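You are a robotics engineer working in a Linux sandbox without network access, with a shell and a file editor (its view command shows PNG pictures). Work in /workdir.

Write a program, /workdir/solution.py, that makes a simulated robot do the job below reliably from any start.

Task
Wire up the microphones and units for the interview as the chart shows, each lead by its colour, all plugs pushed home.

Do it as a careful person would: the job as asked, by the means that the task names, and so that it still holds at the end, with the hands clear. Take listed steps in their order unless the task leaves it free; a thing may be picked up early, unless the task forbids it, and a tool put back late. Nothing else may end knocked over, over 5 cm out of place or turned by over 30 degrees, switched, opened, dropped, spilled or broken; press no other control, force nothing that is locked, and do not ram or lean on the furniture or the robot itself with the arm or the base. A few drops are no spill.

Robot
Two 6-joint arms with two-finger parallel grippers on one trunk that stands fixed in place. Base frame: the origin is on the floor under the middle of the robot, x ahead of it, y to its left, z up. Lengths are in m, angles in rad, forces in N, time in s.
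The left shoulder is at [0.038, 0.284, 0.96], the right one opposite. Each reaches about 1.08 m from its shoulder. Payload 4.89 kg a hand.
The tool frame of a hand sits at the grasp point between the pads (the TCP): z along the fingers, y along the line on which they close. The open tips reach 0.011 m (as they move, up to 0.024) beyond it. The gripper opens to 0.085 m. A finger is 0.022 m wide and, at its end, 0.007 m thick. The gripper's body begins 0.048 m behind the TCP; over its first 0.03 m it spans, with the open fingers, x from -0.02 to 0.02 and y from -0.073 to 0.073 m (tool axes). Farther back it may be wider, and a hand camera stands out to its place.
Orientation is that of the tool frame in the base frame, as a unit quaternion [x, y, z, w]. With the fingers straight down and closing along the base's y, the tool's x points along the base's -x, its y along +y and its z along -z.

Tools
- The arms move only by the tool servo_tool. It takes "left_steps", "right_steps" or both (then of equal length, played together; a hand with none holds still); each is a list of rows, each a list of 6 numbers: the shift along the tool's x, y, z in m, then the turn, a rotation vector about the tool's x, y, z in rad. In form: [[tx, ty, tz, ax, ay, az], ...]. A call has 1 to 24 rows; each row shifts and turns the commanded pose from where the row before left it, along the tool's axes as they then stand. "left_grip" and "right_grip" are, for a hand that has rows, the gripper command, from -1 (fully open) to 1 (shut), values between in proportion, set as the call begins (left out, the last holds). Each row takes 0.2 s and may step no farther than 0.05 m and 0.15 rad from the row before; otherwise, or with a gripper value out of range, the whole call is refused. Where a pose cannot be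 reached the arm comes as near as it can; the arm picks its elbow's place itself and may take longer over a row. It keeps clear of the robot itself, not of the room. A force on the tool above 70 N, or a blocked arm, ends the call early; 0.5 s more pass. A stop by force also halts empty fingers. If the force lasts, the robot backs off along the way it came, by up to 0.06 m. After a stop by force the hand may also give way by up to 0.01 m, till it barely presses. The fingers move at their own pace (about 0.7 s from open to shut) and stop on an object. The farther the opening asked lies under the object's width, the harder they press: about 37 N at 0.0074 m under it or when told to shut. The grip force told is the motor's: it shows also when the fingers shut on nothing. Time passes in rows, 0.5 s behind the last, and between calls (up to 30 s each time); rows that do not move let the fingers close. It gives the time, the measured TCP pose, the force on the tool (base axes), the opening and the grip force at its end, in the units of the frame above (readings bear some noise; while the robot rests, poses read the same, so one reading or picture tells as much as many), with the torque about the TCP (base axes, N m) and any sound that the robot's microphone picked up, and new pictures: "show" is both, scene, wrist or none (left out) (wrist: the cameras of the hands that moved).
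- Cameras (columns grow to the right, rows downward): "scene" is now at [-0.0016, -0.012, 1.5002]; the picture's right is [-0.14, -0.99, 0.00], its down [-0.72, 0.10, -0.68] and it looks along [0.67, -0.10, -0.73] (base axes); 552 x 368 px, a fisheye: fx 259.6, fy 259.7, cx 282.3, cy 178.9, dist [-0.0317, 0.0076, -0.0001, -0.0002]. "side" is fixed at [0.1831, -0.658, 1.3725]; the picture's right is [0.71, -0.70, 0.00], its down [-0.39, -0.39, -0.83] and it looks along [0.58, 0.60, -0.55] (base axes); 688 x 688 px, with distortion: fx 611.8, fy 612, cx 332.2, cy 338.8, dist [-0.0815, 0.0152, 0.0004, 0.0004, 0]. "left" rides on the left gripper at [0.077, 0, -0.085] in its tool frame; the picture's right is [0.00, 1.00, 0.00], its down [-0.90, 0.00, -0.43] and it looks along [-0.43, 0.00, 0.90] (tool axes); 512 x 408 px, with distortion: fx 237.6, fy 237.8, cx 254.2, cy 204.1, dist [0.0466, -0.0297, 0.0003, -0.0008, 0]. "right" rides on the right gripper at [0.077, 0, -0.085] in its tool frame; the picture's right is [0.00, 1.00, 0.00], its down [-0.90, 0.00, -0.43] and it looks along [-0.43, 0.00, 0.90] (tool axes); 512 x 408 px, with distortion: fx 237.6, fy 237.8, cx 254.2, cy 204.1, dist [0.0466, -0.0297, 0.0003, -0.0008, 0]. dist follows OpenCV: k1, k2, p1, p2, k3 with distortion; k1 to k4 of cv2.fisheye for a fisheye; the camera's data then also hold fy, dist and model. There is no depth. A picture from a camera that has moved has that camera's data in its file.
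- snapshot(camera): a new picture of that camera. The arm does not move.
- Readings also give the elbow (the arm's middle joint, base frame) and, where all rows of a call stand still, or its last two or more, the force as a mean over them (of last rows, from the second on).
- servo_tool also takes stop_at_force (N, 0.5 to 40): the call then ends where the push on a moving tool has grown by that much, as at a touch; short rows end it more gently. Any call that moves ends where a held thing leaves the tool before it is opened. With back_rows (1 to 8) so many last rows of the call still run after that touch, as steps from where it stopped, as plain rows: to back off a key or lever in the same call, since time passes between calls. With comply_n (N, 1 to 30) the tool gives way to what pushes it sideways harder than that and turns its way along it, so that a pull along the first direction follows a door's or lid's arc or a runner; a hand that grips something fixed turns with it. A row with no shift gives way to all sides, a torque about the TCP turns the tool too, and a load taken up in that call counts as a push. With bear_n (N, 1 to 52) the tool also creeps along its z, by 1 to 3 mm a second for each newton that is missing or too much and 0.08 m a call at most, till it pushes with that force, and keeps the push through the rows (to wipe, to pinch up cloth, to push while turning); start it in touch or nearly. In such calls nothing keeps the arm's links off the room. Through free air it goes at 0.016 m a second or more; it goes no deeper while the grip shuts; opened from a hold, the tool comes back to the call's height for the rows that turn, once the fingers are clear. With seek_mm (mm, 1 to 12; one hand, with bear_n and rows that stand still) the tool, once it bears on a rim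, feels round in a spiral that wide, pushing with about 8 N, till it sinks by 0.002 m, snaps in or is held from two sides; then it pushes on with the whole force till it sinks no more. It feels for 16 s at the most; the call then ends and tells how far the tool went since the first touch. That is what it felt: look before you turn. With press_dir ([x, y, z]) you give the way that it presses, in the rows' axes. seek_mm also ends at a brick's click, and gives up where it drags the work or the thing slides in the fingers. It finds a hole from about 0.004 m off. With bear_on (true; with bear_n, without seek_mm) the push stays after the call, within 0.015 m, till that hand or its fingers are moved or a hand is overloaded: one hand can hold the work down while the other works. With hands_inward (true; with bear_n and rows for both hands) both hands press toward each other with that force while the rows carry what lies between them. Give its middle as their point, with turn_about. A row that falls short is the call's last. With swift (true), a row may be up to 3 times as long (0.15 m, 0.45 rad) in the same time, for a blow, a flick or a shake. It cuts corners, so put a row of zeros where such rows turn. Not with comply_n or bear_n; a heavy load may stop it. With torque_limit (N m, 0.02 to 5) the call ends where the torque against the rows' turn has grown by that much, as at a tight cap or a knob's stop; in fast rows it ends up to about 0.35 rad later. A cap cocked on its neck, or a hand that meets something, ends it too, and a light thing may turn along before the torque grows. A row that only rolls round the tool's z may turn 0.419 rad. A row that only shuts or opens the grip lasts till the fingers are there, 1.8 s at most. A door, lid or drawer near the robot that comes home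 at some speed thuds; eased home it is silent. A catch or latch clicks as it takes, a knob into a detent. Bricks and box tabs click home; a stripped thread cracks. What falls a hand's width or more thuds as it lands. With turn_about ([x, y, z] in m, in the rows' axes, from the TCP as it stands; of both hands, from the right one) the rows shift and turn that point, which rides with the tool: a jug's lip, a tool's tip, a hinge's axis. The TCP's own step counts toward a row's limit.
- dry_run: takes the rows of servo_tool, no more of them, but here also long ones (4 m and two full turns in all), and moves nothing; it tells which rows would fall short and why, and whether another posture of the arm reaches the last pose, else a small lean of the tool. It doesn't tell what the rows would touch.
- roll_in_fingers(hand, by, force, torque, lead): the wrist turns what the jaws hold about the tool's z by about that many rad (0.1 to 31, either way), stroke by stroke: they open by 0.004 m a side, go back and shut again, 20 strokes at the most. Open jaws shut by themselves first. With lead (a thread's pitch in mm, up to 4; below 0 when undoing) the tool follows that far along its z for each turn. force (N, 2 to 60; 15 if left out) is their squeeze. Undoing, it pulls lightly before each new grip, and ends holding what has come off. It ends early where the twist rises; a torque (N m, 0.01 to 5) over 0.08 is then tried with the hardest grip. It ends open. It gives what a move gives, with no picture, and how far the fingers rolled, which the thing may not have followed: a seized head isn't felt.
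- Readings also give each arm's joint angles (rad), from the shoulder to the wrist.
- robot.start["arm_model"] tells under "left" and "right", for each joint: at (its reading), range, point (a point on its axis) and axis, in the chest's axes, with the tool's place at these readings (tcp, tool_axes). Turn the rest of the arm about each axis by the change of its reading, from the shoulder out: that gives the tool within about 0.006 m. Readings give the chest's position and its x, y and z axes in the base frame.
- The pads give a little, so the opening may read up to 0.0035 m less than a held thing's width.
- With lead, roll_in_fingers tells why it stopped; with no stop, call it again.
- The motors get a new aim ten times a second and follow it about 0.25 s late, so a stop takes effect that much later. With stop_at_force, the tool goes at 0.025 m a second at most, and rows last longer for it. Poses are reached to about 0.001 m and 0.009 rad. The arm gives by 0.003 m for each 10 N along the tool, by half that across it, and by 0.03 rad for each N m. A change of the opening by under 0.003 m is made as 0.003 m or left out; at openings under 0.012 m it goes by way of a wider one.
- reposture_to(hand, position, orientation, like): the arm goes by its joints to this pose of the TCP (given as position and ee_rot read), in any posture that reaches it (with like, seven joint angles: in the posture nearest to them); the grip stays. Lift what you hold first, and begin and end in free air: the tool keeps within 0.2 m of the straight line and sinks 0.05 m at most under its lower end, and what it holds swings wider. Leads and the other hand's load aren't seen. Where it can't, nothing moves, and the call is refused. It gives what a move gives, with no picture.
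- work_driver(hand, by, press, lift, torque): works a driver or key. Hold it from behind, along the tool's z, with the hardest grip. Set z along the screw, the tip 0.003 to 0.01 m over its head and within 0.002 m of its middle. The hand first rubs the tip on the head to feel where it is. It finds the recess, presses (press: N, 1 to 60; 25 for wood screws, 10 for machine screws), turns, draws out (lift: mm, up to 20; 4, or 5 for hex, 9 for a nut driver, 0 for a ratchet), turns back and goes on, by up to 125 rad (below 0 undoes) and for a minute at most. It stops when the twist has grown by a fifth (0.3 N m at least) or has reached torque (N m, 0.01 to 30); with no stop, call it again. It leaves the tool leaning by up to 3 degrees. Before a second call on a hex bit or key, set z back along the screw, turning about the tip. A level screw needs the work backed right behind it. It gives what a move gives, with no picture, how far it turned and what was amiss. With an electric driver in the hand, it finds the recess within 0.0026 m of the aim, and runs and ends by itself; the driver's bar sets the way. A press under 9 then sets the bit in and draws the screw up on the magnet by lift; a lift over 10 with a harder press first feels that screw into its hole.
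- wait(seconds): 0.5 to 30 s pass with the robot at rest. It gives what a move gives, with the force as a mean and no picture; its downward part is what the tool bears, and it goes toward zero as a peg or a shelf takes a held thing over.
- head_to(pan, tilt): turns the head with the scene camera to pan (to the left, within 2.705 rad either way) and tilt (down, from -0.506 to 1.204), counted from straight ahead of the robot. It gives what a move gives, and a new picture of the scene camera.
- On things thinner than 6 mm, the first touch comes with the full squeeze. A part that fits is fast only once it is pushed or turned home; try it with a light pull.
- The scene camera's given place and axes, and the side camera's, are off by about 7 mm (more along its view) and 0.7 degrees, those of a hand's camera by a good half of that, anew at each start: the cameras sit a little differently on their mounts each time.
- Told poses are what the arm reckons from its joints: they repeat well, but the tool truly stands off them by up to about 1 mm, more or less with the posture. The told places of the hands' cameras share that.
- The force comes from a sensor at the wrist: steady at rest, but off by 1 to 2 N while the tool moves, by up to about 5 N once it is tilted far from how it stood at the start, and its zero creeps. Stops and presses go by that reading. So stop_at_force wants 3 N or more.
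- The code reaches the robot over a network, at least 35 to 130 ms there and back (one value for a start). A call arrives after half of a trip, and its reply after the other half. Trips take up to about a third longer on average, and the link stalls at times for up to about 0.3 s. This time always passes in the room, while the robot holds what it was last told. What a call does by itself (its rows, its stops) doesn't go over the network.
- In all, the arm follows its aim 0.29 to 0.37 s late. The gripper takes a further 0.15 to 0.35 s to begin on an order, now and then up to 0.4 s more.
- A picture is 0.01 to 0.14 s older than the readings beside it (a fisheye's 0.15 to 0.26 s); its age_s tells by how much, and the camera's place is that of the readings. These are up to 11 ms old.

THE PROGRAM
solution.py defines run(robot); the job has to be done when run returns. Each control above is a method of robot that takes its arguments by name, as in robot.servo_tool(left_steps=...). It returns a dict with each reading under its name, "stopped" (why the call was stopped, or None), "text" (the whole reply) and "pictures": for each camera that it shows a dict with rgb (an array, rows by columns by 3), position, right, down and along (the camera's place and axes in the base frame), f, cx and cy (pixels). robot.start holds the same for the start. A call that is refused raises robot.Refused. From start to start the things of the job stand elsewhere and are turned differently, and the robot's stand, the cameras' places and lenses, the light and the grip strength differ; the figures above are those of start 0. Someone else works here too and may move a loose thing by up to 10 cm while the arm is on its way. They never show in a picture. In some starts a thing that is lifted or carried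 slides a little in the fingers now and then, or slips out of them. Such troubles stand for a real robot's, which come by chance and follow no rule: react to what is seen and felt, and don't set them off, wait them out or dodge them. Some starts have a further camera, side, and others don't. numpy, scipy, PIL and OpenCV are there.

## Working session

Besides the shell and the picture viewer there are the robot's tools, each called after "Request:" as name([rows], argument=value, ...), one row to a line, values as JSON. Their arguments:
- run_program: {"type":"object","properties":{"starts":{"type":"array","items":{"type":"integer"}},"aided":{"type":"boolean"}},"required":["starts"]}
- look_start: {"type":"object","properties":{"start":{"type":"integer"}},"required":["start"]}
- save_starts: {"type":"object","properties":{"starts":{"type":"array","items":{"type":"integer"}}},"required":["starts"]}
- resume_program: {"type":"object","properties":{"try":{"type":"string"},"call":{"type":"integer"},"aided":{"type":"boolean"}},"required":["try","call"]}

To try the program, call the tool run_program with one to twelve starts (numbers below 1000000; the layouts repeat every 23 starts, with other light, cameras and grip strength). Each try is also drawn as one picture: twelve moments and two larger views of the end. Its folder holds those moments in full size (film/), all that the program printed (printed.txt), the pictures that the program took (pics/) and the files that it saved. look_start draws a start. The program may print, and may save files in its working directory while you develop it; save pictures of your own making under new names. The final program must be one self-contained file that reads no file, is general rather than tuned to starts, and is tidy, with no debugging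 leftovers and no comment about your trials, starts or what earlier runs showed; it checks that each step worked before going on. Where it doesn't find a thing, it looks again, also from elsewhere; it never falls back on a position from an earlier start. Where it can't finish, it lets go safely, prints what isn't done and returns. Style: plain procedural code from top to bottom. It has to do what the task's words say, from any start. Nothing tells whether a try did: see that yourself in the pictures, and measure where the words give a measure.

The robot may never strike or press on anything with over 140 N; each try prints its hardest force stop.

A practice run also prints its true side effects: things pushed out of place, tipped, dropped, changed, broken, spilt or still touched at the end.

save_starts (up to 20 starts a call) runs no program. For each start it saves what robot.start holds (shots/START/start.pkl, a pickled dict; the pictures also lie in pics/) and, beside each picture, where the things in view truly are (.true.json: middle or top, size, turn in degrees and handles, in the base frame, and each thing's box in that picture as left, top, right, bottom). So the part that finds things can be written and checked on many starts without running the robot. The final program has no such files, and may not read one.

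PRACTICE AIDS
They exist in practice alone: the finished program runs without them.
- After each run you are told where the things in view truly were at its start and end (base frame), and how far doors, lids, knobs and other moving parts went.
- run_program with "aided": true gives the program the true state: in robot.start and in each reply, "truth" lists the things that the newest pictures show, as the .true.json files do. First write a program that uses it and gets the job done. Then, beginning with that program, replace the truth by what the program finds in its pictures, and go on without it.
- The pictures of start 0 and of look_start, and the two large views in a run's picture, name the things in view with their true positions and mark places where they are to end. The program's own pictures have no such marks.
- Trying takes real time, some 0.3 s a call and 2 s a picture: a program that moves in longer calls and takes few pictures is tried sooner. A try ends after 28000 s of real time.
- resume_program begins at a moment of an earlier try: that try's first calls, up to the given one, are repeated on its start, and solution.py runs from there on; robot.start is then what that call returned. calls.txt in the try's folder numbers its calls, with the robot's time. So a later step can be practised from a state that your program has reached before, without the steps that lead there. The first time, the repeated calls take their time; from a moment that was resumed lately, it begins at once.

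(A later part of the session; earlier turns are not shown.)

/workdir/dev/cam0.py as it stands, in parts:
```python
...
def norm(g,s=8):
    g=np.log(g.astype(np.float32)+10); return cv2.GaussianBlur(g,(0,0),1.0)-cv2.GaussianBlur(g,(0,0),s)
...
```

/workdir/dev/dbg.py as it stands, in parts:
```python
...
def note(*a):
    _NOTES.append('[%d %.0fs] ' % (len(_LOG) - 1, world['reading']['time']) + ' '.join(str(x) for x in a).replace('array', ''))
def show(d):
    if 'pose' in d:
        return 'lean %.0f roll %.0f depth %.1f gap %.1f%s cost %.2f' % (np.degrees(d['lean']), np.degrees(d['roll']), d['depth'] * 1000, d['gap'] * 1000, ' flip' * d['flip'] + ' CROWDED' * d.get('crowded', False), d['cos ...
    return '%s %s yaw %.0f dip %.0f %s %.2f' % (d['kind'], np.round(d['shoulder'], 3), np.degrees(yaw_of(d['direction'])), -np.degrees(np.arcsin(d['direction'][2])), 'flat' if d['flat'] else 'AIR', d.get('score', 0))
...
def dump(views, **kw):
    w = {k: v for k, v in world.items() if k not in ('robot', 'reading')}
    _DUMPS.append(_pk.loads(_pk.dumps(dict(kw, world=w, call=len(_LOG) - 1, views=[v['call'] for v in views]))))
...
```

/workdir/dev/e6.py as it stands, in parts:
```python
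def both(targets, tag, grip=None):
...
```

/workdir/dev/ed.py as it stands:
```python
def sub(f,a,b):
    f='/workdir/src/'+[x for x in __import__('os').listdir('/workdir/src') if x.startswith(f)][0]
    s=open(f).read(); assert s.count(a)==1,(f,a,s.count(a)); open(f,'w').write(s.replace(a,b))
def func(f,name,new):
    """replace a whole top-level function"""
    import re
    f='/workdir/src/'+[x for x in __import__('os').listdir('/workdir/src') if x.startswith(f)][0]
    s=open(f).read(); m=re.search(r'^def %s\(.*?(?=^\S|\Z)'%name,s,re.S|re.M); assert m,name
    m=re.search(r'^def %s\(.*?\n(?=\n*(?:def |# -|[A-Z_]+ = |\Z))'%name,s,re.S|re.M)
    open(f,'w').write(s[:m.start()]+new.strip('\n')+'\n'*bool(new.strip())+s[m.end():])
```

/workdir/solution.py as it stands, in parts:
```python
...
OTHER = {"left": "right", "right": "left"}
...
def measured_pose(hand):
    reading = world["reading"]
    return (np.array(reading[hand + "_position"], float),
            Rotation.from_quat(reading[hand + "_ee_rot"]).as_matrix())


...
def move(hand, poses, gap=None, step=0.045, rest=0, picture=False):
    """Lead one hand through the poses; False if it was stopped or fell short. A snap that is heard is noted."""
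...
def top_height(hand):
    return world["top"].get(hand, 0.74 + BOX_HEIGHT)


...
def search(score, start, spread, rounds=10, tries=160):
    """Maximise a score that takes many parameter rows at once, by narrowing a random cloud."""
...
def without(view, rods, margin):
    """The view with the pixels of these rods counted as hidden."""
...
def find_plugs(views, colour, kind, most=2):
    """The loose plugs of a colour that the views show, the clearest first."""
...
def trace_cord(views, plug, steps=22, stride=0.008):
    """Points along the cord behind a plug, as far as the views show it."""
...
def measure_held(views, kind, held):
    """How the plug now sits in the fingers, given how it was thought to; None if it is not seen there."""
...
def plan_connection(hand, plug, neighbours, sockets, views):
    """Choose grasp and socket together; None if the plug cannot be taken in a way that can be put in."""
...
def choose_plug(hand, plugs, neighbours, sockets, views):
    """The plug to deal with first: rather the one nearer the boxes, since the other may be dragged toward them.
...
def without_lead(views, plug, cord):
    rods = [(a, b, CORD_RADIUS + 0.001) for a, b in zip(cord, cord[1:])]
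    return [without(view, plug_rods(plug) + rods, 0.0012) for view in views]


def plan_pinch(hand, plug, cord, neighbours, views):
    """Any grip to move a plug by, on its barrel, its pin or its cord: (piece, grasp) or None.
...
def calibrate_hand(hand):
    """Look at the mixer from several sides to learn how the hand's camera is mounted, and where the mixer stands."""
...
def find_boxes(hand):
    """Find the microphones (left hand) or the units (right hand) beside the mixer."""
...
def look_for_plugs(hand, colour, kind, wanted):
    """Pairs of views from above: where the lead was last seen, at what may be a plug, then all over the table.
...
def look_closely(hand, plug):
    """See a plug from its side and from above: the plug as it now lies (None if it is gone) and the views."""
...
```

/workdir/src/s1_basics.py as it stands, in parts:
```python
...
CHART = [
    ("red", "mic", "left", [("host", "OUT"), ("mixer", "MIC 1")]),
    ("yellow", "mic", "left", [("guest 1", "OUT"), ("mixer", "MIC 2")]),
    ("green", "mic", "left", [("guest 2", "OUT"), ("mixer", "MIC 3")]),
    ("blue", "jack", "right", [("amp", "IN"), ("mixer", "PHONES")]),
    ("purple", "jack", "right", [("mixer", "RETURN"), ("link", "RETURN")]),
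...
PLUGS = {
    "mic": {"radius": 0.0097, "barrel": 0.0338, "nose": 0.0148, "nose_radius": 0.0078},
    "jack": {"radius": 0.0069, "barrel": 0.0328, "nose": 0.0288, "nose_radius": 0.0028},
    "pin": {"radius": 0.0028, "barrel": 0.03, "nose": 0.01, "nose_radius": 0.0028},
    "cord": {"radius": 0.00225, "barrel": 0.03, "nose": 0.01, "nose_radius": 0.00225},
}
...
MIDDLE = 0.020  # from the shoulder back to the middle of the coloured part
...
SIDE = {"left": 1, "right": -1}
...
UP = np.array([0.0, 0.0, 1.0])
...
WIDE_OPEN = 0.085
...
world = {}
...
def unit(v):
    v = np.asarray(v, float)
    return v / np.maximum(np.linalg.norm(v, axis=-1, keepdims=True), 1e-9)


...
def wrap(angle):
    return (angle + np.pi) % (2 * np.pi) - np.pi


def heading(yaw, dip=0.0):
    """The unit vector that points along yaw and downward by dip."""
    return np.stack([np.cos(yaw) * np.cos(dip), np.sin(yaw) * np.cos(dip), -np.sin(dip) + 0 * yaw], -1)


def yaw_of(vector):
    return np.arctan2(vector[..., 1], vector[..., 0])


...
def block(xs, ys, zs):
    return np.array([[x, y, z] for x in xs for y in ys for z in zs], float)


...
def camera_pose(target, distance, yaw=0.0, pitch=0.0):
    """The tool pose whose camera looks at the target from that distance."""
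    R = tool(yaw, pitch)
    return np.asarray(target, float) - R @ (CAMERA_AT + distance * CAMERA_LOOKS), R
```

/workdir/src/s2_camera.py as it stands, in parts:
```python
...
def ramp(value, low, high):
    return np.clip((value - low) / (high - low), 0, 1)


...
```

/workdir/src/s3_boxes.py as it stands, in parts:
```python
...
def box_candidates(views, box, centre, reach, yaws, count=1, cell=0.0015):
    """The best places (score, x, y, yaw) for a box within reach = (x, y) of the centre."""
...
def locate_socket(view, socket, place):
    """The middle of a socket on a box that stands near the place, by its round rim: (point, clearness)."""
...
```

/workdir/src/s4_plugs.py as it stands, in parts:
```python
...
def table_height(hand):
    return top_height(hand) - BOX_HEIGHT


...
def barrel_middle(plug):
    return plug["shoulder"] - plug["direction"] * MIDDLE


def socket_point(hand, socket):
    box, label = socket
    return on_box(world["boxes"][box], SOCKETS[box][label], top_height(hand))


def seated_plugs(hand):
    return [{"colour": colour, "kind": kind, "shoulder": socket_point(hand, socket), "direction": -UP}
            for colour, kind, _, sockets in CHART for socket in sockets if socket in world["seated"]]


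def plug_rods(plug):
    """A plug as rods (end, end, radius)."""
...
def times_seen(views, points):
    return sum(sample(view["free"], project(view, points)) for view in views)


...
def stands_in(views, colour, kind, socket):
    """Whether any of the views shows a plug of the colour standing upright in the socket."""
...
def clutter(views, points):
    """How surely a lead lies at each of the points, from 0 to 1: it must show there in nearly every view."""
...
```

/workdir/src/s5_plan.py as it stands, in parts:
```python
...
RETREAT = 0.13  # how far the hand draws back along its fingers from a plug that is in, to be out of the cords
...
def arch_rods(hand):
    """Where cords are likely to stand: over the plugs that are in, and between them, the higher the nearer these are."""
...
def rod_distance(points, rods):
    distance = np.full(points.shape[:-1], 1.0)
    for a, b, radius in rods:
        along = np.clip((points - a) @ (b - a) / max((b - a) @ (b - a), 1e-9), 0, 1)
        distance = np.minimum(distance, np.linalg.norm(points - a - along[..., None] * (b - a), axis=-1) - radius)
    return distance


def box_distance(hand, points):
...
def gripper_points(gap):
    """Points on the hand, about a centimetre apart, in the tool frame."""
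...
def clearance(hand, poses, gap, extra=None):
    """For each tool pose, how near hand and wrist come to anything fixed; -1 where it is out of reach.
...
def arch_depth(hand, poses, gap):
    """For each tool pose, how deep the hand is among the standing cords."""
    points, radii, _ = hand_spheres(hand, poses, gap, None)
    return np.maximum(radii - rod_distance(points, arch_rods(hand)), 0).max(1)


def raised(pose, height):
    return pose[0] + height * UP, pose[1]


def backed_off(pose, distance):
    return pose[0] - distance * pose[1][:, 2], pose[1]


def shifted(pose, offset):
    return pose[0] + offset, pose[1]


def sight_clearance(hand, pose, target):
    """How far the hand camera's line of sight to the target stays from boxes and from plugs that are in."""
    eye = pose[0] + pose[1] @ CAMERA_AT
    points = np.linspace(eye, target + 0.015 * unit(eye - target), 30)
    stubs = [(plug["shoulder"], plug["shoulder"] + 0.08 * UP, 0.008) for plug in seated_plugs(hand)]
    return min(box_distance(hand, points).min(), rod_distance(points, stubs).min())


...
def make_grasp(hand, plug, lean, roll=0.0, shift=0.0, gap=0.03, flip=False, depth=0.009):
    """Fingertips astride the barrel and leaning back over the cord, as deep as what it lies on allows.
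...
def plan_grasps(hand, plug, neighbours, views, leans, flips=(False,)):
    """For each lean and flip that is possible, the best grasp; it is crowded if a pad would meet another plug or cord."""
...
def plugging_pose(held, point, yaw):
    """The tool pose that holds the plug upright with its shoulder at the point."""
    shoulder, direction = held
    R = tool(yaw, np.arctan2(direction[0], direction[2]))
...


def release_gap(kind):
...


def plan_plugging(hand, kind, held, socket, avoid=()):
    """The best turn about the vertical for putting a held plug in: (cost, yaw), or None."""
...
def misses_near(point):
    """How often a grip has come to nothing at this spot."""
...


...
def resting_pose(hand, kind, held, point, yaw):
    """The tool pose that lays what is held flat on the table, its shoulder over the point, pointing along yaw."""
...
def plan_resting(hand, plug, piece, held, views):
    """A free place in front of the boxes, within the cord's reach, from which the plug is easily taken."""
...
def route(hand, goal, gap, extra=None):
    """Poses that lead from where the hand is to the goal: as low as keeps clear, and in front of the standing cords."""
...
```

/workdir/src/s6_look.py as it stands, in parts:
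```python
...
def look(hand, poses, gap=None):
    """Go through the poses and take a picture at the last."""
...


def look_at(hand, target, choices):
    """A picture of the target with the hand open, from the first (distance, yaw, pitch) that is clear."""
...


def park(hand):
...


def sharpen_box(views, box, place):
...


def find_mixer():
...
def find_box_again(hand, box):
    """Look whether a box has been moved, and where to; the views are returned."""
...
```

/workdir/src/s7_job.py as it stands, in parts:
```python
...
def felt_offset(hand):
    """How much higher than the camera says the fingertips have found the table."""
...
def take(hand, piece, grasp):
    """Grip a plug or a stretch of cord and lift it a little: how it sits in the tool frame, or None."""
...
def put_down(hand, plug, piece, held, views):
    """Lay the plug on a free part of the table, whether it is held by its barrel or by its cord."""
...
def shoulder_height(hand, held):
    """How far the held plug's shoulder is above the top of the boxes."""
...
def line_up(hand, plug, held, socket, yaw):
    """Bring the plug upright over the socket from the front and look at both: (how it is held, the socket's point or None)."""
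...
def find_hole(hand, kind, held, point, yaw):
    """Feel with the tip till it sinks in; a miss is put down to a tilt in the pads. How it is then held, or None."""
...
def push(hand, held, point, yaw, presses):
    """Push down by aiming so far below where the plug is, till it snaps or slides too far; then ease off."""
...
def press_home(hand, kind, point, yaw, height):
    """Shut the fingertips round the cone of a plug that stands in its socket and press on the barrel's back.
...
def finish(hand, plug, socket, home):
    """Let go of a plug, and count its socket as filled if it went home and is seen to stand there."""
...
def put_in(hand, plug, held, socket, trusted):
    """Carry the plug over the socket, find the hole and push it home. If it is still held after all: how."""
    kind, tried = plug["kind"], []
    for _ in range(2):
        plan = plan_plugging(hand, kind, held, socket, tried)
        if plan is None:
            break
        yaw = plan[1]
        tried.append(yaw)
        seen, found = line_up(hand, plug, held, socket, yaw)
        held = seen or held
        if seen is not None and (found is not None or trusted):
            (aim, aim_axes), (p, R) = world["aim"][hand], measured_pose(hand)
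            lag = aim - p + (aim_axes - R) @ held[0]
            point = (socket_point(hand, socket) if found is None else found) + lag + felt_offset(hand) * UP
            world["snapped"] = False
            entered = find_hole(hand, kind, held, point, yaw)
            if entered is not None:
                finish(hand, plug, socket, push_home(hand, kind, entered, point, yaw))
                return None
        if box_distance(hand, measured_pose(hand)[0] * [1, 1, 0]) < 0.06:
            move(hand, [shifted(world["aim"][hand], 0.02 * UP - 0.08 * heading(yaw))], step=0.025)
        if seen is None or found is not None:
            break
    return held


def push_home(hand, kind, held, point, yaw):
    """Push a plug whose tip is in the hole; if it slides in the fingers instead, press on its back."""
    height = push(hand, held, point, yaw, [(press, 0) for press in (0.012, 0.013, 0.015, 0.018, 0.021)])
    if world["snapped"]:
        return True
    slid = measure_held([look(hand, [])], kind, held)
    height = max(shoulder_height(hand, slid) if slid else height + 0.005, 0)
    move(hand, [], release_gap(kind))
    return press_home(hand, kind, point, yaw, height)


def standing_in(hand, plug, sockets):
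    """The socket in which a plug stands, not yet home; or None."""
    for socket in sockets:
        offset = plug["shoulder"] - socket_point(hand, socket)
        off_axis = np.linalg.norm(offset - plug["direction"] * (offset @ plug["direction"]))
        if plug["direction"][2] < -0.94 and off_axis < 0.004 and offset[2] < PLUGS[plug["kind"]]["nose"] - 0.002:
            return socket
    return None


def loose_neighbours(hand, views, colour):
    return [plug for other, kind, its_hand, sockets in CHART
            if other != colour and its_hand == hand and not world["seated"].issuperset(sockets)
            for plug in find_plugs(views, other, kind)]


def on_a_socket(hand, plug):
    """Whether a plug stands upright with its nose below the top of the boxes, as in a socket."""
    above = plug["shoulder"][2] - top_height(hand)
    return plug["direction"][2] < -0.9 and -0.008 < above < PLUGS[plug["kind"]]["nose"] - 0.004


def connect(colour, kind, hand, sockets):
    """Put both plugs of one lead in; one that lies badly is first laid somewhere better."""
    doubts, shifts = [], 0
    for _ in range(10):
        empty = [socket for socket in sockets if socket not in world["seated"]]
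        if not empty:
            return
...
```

```bash
cd /workdir && cat dev/ed.py && cat > tmp/tidy1.py <<'E'
import sys
sys.path.insert(0,'/workdir/dev')
from ed import sub, func

sub('s1','''"""Wire up the interview set: seven leads, fourteen plugs, one plug at a time."""''',
'''"""Wire up the interview set: seven leads, fourteen plugs, one plug at a time.

The hand cameras are calibrated on the mixer's labels, and then find the boxes and the plugs. Each plug is gripped
by its barrel, stood upright over its socket, felt into the hole and pushed till it snaps. The left hand wires the
microphones, the right hand the units. At the end every socket is looked at once more.
"""''')
sub('s3','''round_part[i, j] / spread[i, j])



def align''','''round_part[i, j] / spread[i, j])


def align''')
sub('s4','''# Seen from close by, the shiny nose of a microphone plug seems to lie this much nearer to the camera than it does.''',
'''# The gloss on a microphone plug's nose shifts its edges: what that adds to a fit in the hand (see moved_in_hand).''')

func('s5','arch_rods','''def arch_rods(hand):
    """Where cords are likely to stand: over the plugs that are in and between them, higher between near ones."""
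    rods = []
    for *_, sockets in CHART:
        ends = [socket_point(hand, socket) for socket in sockets if socket in world["seated"]]
        rods += [(end + 0.05 * UP, end + 0.10 * UP, 0.025) for end in ends]
        if len(ends) == 2:
            heights = (0.08, 0.14, 0.20) if np.linalg.norm(ends[0] - ends[1]) < 0.23 else (0.08,)
            rods += [(ends[0] + height * UP, ends[1] + height * UP, 0.055) for height in heights]
    return rods
''')
func('s5','plan_grasps','''def plan_grasps(hand, plug, neighbours, views, leans, flips=(False,)):
    """The best grasp for each lean and flip that has one; it is crowded if a pad would meet another plug or a cord."""
    radius, best = PLUGS[plug["kind"]]["radius"], {}
    rods = [rod for other in neighbours for rod in plug_rods(other)]
    rolls = (0, -7, 7, -13, 13) + (() if plug["flat"] else (-30, 30))
    if abs(plug["direction"][2]) > 0.4:
        rolls += (-60, 60, -90, 90, -135, 135, 180)
    if plug["kind"] == "cord":
        length, styles = 0.022, [(0.014, (0,), (0.009, 0.005))]
    else:
        length, styles = 0.0095, [(0.010, (0, -0.002, 0.002), (0.009,)), (0.006, (0, -0.0015, 0.0015), (0.009, 0.005))]
    for play, shifts, depths in styles:
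        gap = 2 * radius + play
        grasps = [make_grasp(hand, plug, np.radians(lean), np.radians(roll), shift, gap, flip, depth)
                  for lean, roll, shift, flip, depth in
                  product(leans, rolls, shifts, flips, depths[:1] if plug["flat"] else depths)]
        grasps = [g for g in grasps if g["depth"] > min(0.003, 0.5 * radius) and g["pose"][1][2, 2] < -0.5]
        if not grasps:
            continue
        room = np.minimum.reduce([clearance(hand, [shifted(g["pose"], back * g["approach"]) for g in grasps], gap)
                                  for back in (0, 0.05)])
        fingers = gripper_points(gap)
        pads = (fingers[:, 2] > 0) & (np.abs(fingers[:, 1]) < gap / 2 + 0.0075)
        beside = np.linspace(radius + 0.002, gap / 2 + 0.005, 4)
        swept = block(np.arange(-length, length + 0.001, 0.0038), np.r_[-beside, beside], np.linspace(0.005, 0.0225, 6))
        cords = clutter(views, np.array([g["pose"][0] + swept @ g["pose"][1].T for g in grasps]))
        for grasp, free, cord in zip(grasps, room, np.sort(cords)[:, -3:].mean(1)):
            near = rod_distance(grasp["pose"][0] + fingers @ grasp["pose"][1].T, rods)
            grasp["crowded"] = bool(cord > 0.5 or near[pads].min() < -0.001)
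            grasp["cost"] += (200 * max(0.007 - free, 0) + 150 * max(0.002 - near[pads].min(), 0)
                              + 40 * max(-near.min(), 0) + 60 * max(0.010 - play, 0)
                              + 150 * max(min(0.0058, radius) - grasp["depth"], 0) + cord + 3 * grasp["crowded"])
            key = grasp["lean"], grasp["flip"]
            if free > 0.0025 and (key not in best or grasp["cost"] < best[key]["cost"]):
                best[key] = grasp
    return list(best.values())
''')
func('s5','plan_plugging','''def plan_plugging(hand, kind, held, socket, avoid=()):
    """The best turn about the vertical for putting a held plug in: (cost, yaw), or None."""
    yaws, point = np.radians(np.arange(-90, 91, 15)), socket_point(hand, socket)
    homes, poses = [plugging_pose(held, point, yaw) for yaw in yaws], []
    for home in homes:
        poses += [raised(home, 0.08)] + [backed_off(home, distance) for distance in (0, 0.03, 0.06, RETREAT)]
    room = clearance(hand, poses, release_gap(kind)).reshape(len(yaws), -1).min(1)
    sight = np.array([sight_clearance(hand, raised(home, 0.045), point) for home in homes])
    costs = (0.6 * np.abs(yaws) + 150 * np.maximum(0.012 - room, 0) + 100 * (room < 0.002)
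             + 200 * np.maximum(0.004 - sight, 0))
    for yaw in avoid:
        costs += 2 * (np.abs(yaws - yaw) < 0.4)
    return (costs.min(), yaws[costs.argmin()]) if costs.min() < 100 else None
''')
func('s5','plan_resting','''def plan_resting(hand, plug, piece, held, views):
    """A free place in front of the boxes, within the cord's reach, from which the plug is easily taken.

    Gives the tool's pose and where the plug's shoulder then lies, or None."""
    (x, y, _), now = world["boxes"]["mixer"], plug["shoulder"]
    xs, ys, yaws = (a.ravel() for a in np.meshgrid(
        x - np.arange(0.10, 0.195, 0.015), now[1] + np.arange(-0.24, 0.25, 0.02), np.radians(np.arange(0, 360, 15))))
    ways = heading(yaws)
    shoulders = np.c_[xs, ys, np.full(len(xs), table_height(hand) + PLUGS[plug["kind"]]["radius"])]
    footprint = np.array(list(product(np.arange(-0.05, 0.03, 0.006), np.arange(-0.018, 0.02, 0.006))))
    spots = shoulders[:, None] + footprint @ np.stack([ways, np.cross(UP, ways)], 1) - 0.004 * UP
    travel = np.linalg.norm(shoulders - now, axis=-1)
    costs = (12 * clutter(views, spots).mean(1) + (times_seen(views, spots) < 1.5).mean(1)
             + 3 * travel + 1.0 * (travel < 0.025)
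             + 0.3 * np.abs(wrap(yaws - yaw_of(piece["direction"]))) + 0.8 * np.abs(ways[:, 0])
             + 30 * np.maximum(0.045 - box_distance(hand, spots[:, ::5]).min(1), 0)
             + 30 * np.maximum(x - 0.21 - spots[..., 0].min(1), 0)
             + 30 * np.maximum(np.abs(ys - y - 0.25 * SIDE[hand]) - 0.3, 0))
    for anchor in seated_plugs(hand):
        if anchor["colour"] == plug["colour"]:
            span = shoulders - 0.045 * ways - anchor["shoulder"]
            costs += (30 * np.maximum(np.linalg.norm(span, axis=-1) - 0.25, 0)
                      + 1.5 * np.maximum(np.abs(wrap(yaws - yaw_of(span))) - 1.2, 0))
    for twin in plug["twins"]:
        beyond = (shoulders - MIDDLE * ways - barrel_middle(twin)) @ unit(barrel_middle(plug) - barrel_middle(twin))
        costs += 0.6 * ramp(beyond, 0.055, 0.02)
    costs += [misses_near(middle) for middle in shoulders - MIDDLE * ways]
    for i in np.argsort(costs)[:600]:
        pose = resting_pose(hand, piece["kind"], held, shoulders[i] - piece.get("ahead", 0.0) * ways[i], yaws[i])
        laid = [{**plug, "shoulder": shoulders[i], "direction": heading(yaws[i] + swing)} for swing in (-0.4, 0, 0.4)]
        later = [make_grasp(hand, lying, np.pi / 4)["pose"] for lying in laid]
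        if clearance(hand, [pose, raised(pose, 0.07)] + later, 0.03).min() > 0.005:
            note("resting", np.round(shoulders[i], 3), round(np.degrees(yaws[i])), round(costs[i], 2))  # DEV
            return pose, shoulders[i]
    return None
''')

func('s6','look_at','''def look_at(hand, target, choices):
    """A picture of the target with the hand open, from the first (distance, yaw, pitch) that is clear."""
    poses = [camera_pose(target, *choice) for choice in choices]
    hidden = np.array([sight_clearance(hand, pose, target) < 0.002 for pose in poses])
    faults = (10 * np.maximum(0.015 - clearance(hand, poses, WIDE_OPEN), 0) + arch_depth(hand, poses, WIDE_OPEN)
              + 0.03 * hidden + 0.0005 * np.arange(len(poses)))
    return look(hand, route(hand, poses[faults.argmin()], WIDE_OPEN), WIDE_OPEN)
''')
sub('s6','''    moved = [found for found in box_candidates(views, box, target, (0.12, 0.12), yaw + np.radians(np.arange(-40, 41, 4)), count=3)
             if all(np.hypot(found[1] - other[0], found[2] - other[1]) > 0.04 for other in others)]
''','''    around = box_candidates(views, box, target, (0.12, 0.12), yaw + np.radians(np.arange(-40, 41, 4)), count=3)
    moved = [found for found in around
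             if all(np.hypot(found[1] - other[0], found[2] - other[1]) > 0.04 for other in others)]
''')
sub('s6','''    views = [look_at(hand, middle, [(distance, yaw, pitch) for distance in (0.19, 0.24, 0.3) for pitch in pitches for yaw in yaws])
             for pitches, yaws in (((0.25, 0.05, -0.15), sides), ((-0.35, -0.15, 0.05), (along, wrap(along + np.pi), 0)))]
''','''    views = []
    for pitches, yaws in (((0.25, 0.05, -0.15), sides), ((-0.35, -0.15, 0.05), (along, wrap(along + np.pi), 0))):
        choices = [(distance, yaw, pitch) for distance, pitch, yaw in product((0.19, 0.24, 0.3), pitches, yaws)]
        views.append(look_at(hand, middle, choices))
''')
func('s6','check_plugs','''def is_filled(hand, views, colour, kind, socket):
    """Whether the plug shows in its socket, in these views or from further sides; new views are added to the list."""
    for yaw in (0, 0.5, -0.5):
        if views and stands_in(views, colour, kind, socket):
            return True
        choices = list(product((0.28, 0.33, 0.38), (yaw,), (0.4, 0.55)))
        views.append(look_at(hand, socket_point(hand, socket) + 0.02 * UP, choices))
    if stands_in(views, colour, kind, socket):
        return True
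    views += find_box_again(hand, socket[0])
    return stands_in(views, colour, kind, socket)


def check_plugs(hand):
    """Look at the sockets that this hand has filled; one that shows no plug from any side counts as empty again."""
    views = []
    for colour, kind, its_hand, sockets in CHART:
        for socket in sockets:
            if its_hand == hand and socket in world["seated"] and not is_filled(hand, views, colour, kind, socket):
                note("GONE", socket)  # DEV
                world["seated"].remove(socket)
''')
sub('s6','''def park(hand):
''','''def park(hand):
    """Take the open hand up and to its own side, clear of the table and of the other hand."""
''')
sub('s6','''def sharpen_box(views, box, place):
''','''def sharpen_box(views, box, place):
    """The best fit (score, x, y, yaw) of a box close to the place."""
''')
sub('s6','''def find_mixer():
''','''def find_mixer():
    """Look down on the table with both hands, from further places if need be, till the mixer is found."""
''')

sub('s7','''        resting = resting_pose(hand, piece["kind"], held, piece["shoulder"], yaw_of(piece["direction"])), piece["shoulder"]
''','''        origin = piece["shoulder"]
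        resting = resting_pose(hand, piece["kind"], held, origin, yaw_of(piece["direction"])), origin
''')
sub('s7','''    """Bring the plug upright over the socket from the front and look at both: (how it is held, the socket's point or None)."""
''','''    """Bring the plug upright over the socket from the front, and look at both.

    Gives how the plug is held and the socket's middle; either is None if it is not seen."""
''')
sub('s7','''    found, clearness = max((locate_socket(view, socket, world["boxes"][socket[0]]) for view in views), key=lambda result: result[1])
''','''    sightings = [locate_socket(view, socket, world["boxes"][socket[0]]) for view in views]
    found, clearness = max(sightings, key=lambda sighting: sighting[1])
''')
sub('s7','''    presses = [(0.015, 0), (0.020, 0), (0.022, 0.002), (0.022, -0.002), (0.028, 0), (0.028, 0.003), (0.028, -0.003), (0.034, 0)]
''','''    presses = [(0.015, 0), (0.020, 0), (0.022, 0.002), (0.022, -0.002),
               (0.028, 0), (0.028, 0.003), (0.028, -0.003), (0.034, 0)]
''')
E
python3 tmp/tidy1.py && grep -n -E '^.{121,}$' src/*.py | grep -v '# DEV' | cut -c1-90; for f in src/*.py; do echo $f; head -c 30 $f | xxd | head -1; tail -c 10 $f | xxd; done
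```

```text
def sub(f,a,b):
    f='/workdir/src/'+[x for x in __import__('os').listdir('/workdir/src') if x.startswith(f)][0]
    s=open(f).read(); assert s.count(a)==1,(f,a,s.count(a)); open(f,'w').write(s.replace(a,b))
def func(f,name,new):
    """replace a whole top-level function"""
    import re
    f='/workdir/src/'+[x for x in __import__('os').listdir('/workdir/src') if x.startswith(f)][0]
    s=open(f).read(); m=re.search(r'^def %s\(.*?(?=^\S|\Z)'%name,s,re.S|re.M); assert m,name
    m=re.search(r'^def %s\(.*?\n(?=\n*(?:def |# -|[A-Z_]+ = |\Z))'%name,s,re.S|re.M)
    open(f,'w').write(s[:m.start()]+new.strip('\n')+'\n'*bool(new.strip())+s[m.end():])
src/s1_basics.py
src/s2_camera.py
src/s3_boxes.py
src/s4_plugs.py
src/s5_plan.py
src/s6_look.py
src/s7_job.pybash: xxd: command not found
bash: xxd: command not found
bash: xxd: command not found
bash: xxd: command not found
bash: xxd: command not found
bash: xxd: command not found
bash: xxd: command not found
bash: xxd: command not found
bash: xxd: command not found
bash: xxd: command not found
bash: xxd: command not found
bash: xxd: command not found
bash: xxd: command not found
bash: xxd: command not found
```

```bash
cd /workdir && cat > tmp/tidy2.py <<'E'
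import sys
sys.path.insert(0,'/workdir/dev')
from ed import sub, func

func('s7','push_home','')
func('s7','put_in','''def push_home(hand, kind, held, point, yaw):
    """Push a plug whose tip is in the hole; if it slides in the fingers instead, press on its back."""
    height = push(hand, held, point, yaw, [(press, 0) for press in (0.012, 0.013, 0.015, 0.018, 0.021)])
    if world["snapped"]:
        return True
    slid = measure_held([look(hand, [])], kind, held)
    height = max(shoulder_height(hand, slid) if slid else height + 0.005, 0)
    move(hand, [], release_gap(kind))
    return press_home(hand, kind, point, yaw, height)


def put_in(hand, plug, held, socket):
    """Carry the plug over the socket, find the hole and push it home. If it is still held after all: how.

    A socket that does not show is only tried once its box has been looked for again."""
    kind, tried = plug["kind"], []
    for _ in range(2):
        plan = plan_plugging(hand, kind, held, socket, tried)
        if plan is None:
            break
        yaw = plan[1]
        tried.append(yaw)
        seen, found = line_up(hand, plug, held, socket, yaw)
        held = seen or held
        if seen is not None and (found is not None or socket in world["rechecked"]):
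            (aim, aim_axes), (p, R) = world["aim"][hand], measured_pose(hand)
            lag = aim - p + (aim_axes - R) @ held[0]
            point = (socket_point(hand, socket) if found is None else found) + lag + felt_offset(hand) * UP
            world["snapped"] = False
            entered = find_hole(hand, kind, held, point, yaw)
            if entered is not None:
                finish(hand, plug, socket, push_home(hand, kind, entered, point, yaw))
                return None
        if box_distance(hand, measured_pose(hand)[0] * [1, 1, 0]) < 0.06:
            move(hand, [shifted(world["aim"][hand], 0.02 * UP - 0.08 * heading(yaw))], step=0.025)
        if seen is None or found is not None:
            break
    return held
''')
s=open('/workdir/src/s7_job.py').read()
s=s[:s.index('def standing_in(')].rstrip('\n')+'''


# ---------------------------------------------------------------- the job

def empty(sockets):
    return [socket for socket in sockets if socket not in world["seated"]]


def loose_neighbours(hand, views, colour):
    return [plug for other, kind, its_hand, sockets in CHART if other != colour and its_hand == hand and empty(sockets)
            for plug in find_plugs(views, other, kind)]


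def on_a_socket(hand, plug):
    """Whether a plug stands upright with its nose below the top of the boxes, as in a socket."""
    above = plug["shoulder"][2] - top_height(hand)
    return plug["direction"][2] < -0.9 and -0.008 < above < PLUGS[plug["kind"]]["nose"] - 0.004


def standing_in(hand, plug, sockets):
    """The socket in which a plug stands, not yet home; or None."""
    for socket in sockets:
        offset = plug["shoulder"] - socket_point(hand, socket)
        off_axis = np.linalg.norm(offset - plug["direction"] * (offset @ plug["direction"]))
        if plug["direction"][2] < -0.94 and off_axis < 0.004 and offset[2] < PLUGS[plug["kind"]]["nose"] - 0.002:
            return socket
    return None


def settle_upright(hand, plug, sockets):
    """Press home a plug that stands in one of its sockets; if it stands elsewhere, see whether a box has moved."""
    kind, socket = plug["kind"], standing_in(hand, plug, empty(sockets))
    plan = socket and plan_plugging(hand, kind, (np.array([0.012, 0, 0.036]), unit([1, 0, 1])), socket)
    note("UPRIGHT", socket)  # DEV
    if plan:
        point, world["snapped"] = socket_point(hand, socket), False
        home = press_home(hand, kind, point + felt_offset(hand) * UP, plan[1], (plug["shoulder"] - point)[2])
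        finish(hand, plug, socket, home)
    else:
        for box, _ in sockets:
            find_box_again(hand, box)


def shift_plug(hand, plug, neighbours, views, needed):
    """Try to lay a plug somewhere better; False if there is no grip for that, or only a crowded one and no need."""
    cord = trace_cord(views, plug)
    views = without_lead(views, plug, cord)
    pinch = plan_pinch(hand, plug, cord, neighbours, views)
    note("PINCH", needed, pinch and (show(pinch[0]), show(pinch[1])))  # DEV
    if pinch is None or (pinch[1]["crowded"] and not needed):
        return False
    held = take(hand, *pinch)
    if held is not None:
        put_down(hand, plug, pinch[0], held, views)
    return True


def plug_in(hand, plug, grasp, socket, views):
    """Take a plug and put it in; if it does not go in, lay it down and see whether the box has moved."""
    held = take(hand, plug, grasp)
    if held is None:
        return
    held = put_in(hand, plug, held, socket)
    if held is not None:
        put_down(hand, plug, plug, held, [without(view, plug_rods(plug), 0.0012) for view in views])
    if socket not in world["seated"]:
        find_box_again(hand, socket[0])
        world["rechecked"].add(socket)


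def connect(colour, kind, hand, sockets):
    """Put both plugs of one lead in; one that lies badly is first laid somewhere better."""
    shifts = 0
    for _ in range(10):
        if not empty(sockets):
            return
        note("---", colour, empty(sockets))  # DEV
        plugs, views = look_for_plugs(hand, colour, kind, len(empty(sockets)))
        note("plugs", [show(plug) for plug in plugs])  # DEV
        if not plugs:
            return
        world["last seen"][colour] = np.mean([barrel_middle(plug) for plug in plugs], 0)
        neighbours = loose_neighbours(hand, views, colour)
        upright = [plug for plug in plugs if on_a_socket(hand, plug)]
        chosen = upright[0] if upright else choose_plug(hand, plugs, neighbours, empty(sockets), views)
        plug, close_views = look_closely(hand, chosen)
        if plug is None:
            world["misses"].append(barrel_middle(chosen))
            continue
        if on_a_socket(hand, plug):
            settle_upright(hand, plug, sockets)
            continue
        plug["twins"] = [twin for twin in plugs if twin is not chosen]
        neighbours, views = neighbours + plug["twins"], views + close_views
        dump(hand=hand, plug=plug, neighbours=neighbours, empty=empty(sockets), views=views)  # DEV
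        plan = plan_connection(hand, plug, neighbours, empty(sockets), views)
        awkward = plan is None or (plan["grasp"]["crowded"] and shifts < 3)
        if awkward and shift_plug(hand, plug, neighbours, views, plan is None):
            shifts += 1
        elif plan is None:
            world["misses"].append(barrel_middle(plug))
        else:
            note("plan", plan["socket"], show(plan["grasp"]), round(plan["cost"], 2))  # DEV
            plug_in(hand, plug, plan["grasp"], plan["socket"], views)


def run(robot):
    world.clear()
    world.update({"robot": robot, "reading": robot.start, "random": np.random.default_rng(0), "snapped": False,
                  "mount": {}, "top": {}, "table colour": {}, "touches": {hand: [] for hand in SIDE},
                  "boxes": {}, "seated": set(), "rechecked": set(), "last seen": {}, "misses": []})
    world["aim"] = {hand: measured_pose(hand) for hand in SIDE}
    if not find_mixer():
        print("Not done: the mixer was not found, so nothing is wired.")
        return
    hands = []
    for hand in ("right", "left"):
        park(OTHER[hand])
        if calibrate_hand(hand) and find_boxes(hand):
            hands.insert(0, hand)
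    for _ in range(3):
        for hand in hands:
            park(OTHER[hand])
            for colour, kind, its_hand, sockets in CHART:
                if its_hand == hand:
                    connect(colour, kind, hand, sockets)
        for hand in reversed(hands):
            park(OTHER[hand])
            check_plugs(hand)
        if len(world["seated"]) == 2 * len(CHART):
            break
        world["misses"].clear()
    for hand in SIDE:
        park(hand)
    for colour, _, _, sockets in CHART:
        for box, label in empty(sockets):
            print(f"Not done: the {colour} lead is not in {box} {label}.")
'''
open('/workdir/src/s7_job.py','w').write(s)
E
python3 tmp/tidy2.py
cat > dev/build.py <<'E'
import glob,sys,re
s='\n\n\n'.join(open(f).read().strip('\n') for f in sorted(glob.glob('/workdir/src/s[0-9]*.py')))+'\n'
if sys.argv[1:]==['final']:
    s=''.join(l for l in s.splitlines(True) if not l.rstrip().endswith('# DEV'))
    assert not re.search(r'\b(note|show|dump)\(',s) and '\n\n\n\n' not in s and max(map(len,s.splitlines()))<=120
else:
    s+=open('/workdir/dev/dbg.py').read()
    for f in sys.argv[1:]: s+=open(f).read()
open('/workdir/solution.py','w').write(s)
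compile(s,'solution.py','exec'); print(len(s.splitlines()),'lines')
E
python3 dev/build.py final; python3 - <<'E'
# crude undefined/unused-name check
import ast,builtins,symtable
src=open('/workdir/solution.py').read()
top=symtable.symtable(src,'s','exec')
glob={s.get_name() for s in top.get_symbols() if s.is_assigned() or s.is_imported() or s.is_namespace()}
used=set()
def walk(t):
    for s in t.get_symbols():
        if s.is_global() and s.is_referenced():
            used.add(s.get_name())
            if s.get_name() not in glob and not hasattr(builtins,s.get_name()): print('undefined',t.get_name(),s.get_name())
        if t.get_type()=='function' and s.is_local() and not s.is_referenced() and s.get_name() not in('_','.0'):
            def free(c): return any(x.get_name()==s.get_name() and x.is_free() for x in c.get_symbols()) or any(free(d) for d in c.get_children())
            if not any(free(c) for c in t.get_children()): print('unused local',t.get_name(),s.get_name())
    for c in t.get_children(): walk(c)
walk(top)
print('unused globals',glob-used)
E
python3 dev/build.py; cat dev/ns.py
```

```text
1682 lines
unused local block ys
unused local block zs
unused local gripper_pieces near
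unused local gripper_pieces far
unused local errors spots
unused local align_sockets place
unused local skin radius
unused local skin angles
unused local seated_plugs hand
unused local find_plugs seated
unused local stands_in colour
unused local stands_in kind
unused local stands_in shoulders
unused local score shoulders
unused local score directions
unused local arch_rods hand
unused local plan_grasps hand
unused local plan_grasps swept
unused local plan_grasps back
unused local plan_plugging held
unused local plan_plugging point
unused local choose_plug neighbours
unused local choose_plug sockets
unused local choose_plug views
unused local without_lead plug
unused local without_lead rods
unused local look_at target
unused local look_at_mixer distance
unused local look_at_mixer yaw
unused local look_at_mixer pitch
unused local find_box_again choices
unused local find_box_again others
unused local look_for_plugs y
unused local look_for_plugs sides
unused local look_for_plugs pitch
unused local loose_neighbours hand
unused local loose_neighbours views
unused local loose_neighbours colour
unused globals {'run'}
1750 lines
# compact notes: one line per attempt.  usage: ns.py RUN [starts...] [from=colour]
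import sys,re,glob
run=sys.argv[1]; args=[a for a in sys.argv[2:] if not a.startswith('from=')]
frm=[a[5:] for a in sys.argv[2:] if a.startswith('from=')]
ss=args or sorted((f.split('start')[1] for f in glob.glob(f'/workdir/runs/{run}_start*')),key=int)
for s in ss:
    print('=====',s); cur=None; on=not frm
    out=[]
    for l in open(f'/workdir/runs/{run}_start{s}/notes.txt'):
        m=re.match(r'\[(\d+) (\d+)s\] (.*)',l.strip())
        if not m: continue
        c,t,x=m.groups()
        if x.startswith('---'):
            if frm and frm[0] in x: on=True
            if on: out.append(f'{c} {x.split()[1]}:')
            continue
        if not out: continue
        if x.startswith('plugs'): out[-1]+=' seen '+','.join(re.findall(r'(?:flat|AIR) ([\d.]+)',x))
        elif x.startswith('close look'):
            mm=re.search(r"(?:jack|mic) \[(.*?)\] yaw (-?\d+) dip (-?\d+) (\w+) ([\d.]+)",x)
            out[-1]+=' close '+(' '.join(mm.group(1).split())+f' y{mm.group(2)} d{mm.group(3)} {mm.group(4)[0]} {mm.group(5)}' if mm else 'None')
        elif x.startswith('plan'): out[-1]+=' |'+re.sub(r"[()',]|depth |gap |cost ",'',x[4:]).replace('lean ','L').replace('roll ','R')
        elif x.startswith('touch'): out[-1]+=' |t'+x.split()[1]
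        elif x.startswith('grip'): out[-1]+=' g'+str(round(float(x.split()[1])*1000,1))
        elif x.startswith('in hand'): out[-1]+=' ih'+re.sub(r'\s+',' ',x[7:]).replace('[ ','[')
        elif x.startswith('socket'): out[-1]+=' yaw'+x.split('yaw ')[1].split()[0]+' c'+x.split()[-1]
        elif x.startswith('try'): out[-1]+=' try'+x.split()[4]
        elif x.startswith('push'):
            if x.endswith('True'): out[-1]+=' SNAP'+x.split()[1]
            else: out[-1]+=' .'
        elif x.startswith('FELL'): out[-1]+=f' SHORT@{c}'+('!'+re.search(r'stopped in row \d+ \(.*?\): (.{0,60})',x).group(1) if 'stopped in' in x else '')
        else: out[-1]+=f' <{c} '+x[:110]+'>'
    print('\n'.join(out))
```

```bash
cd /workdir && cp -r src old/src_v5
```

```text
(no output)
```

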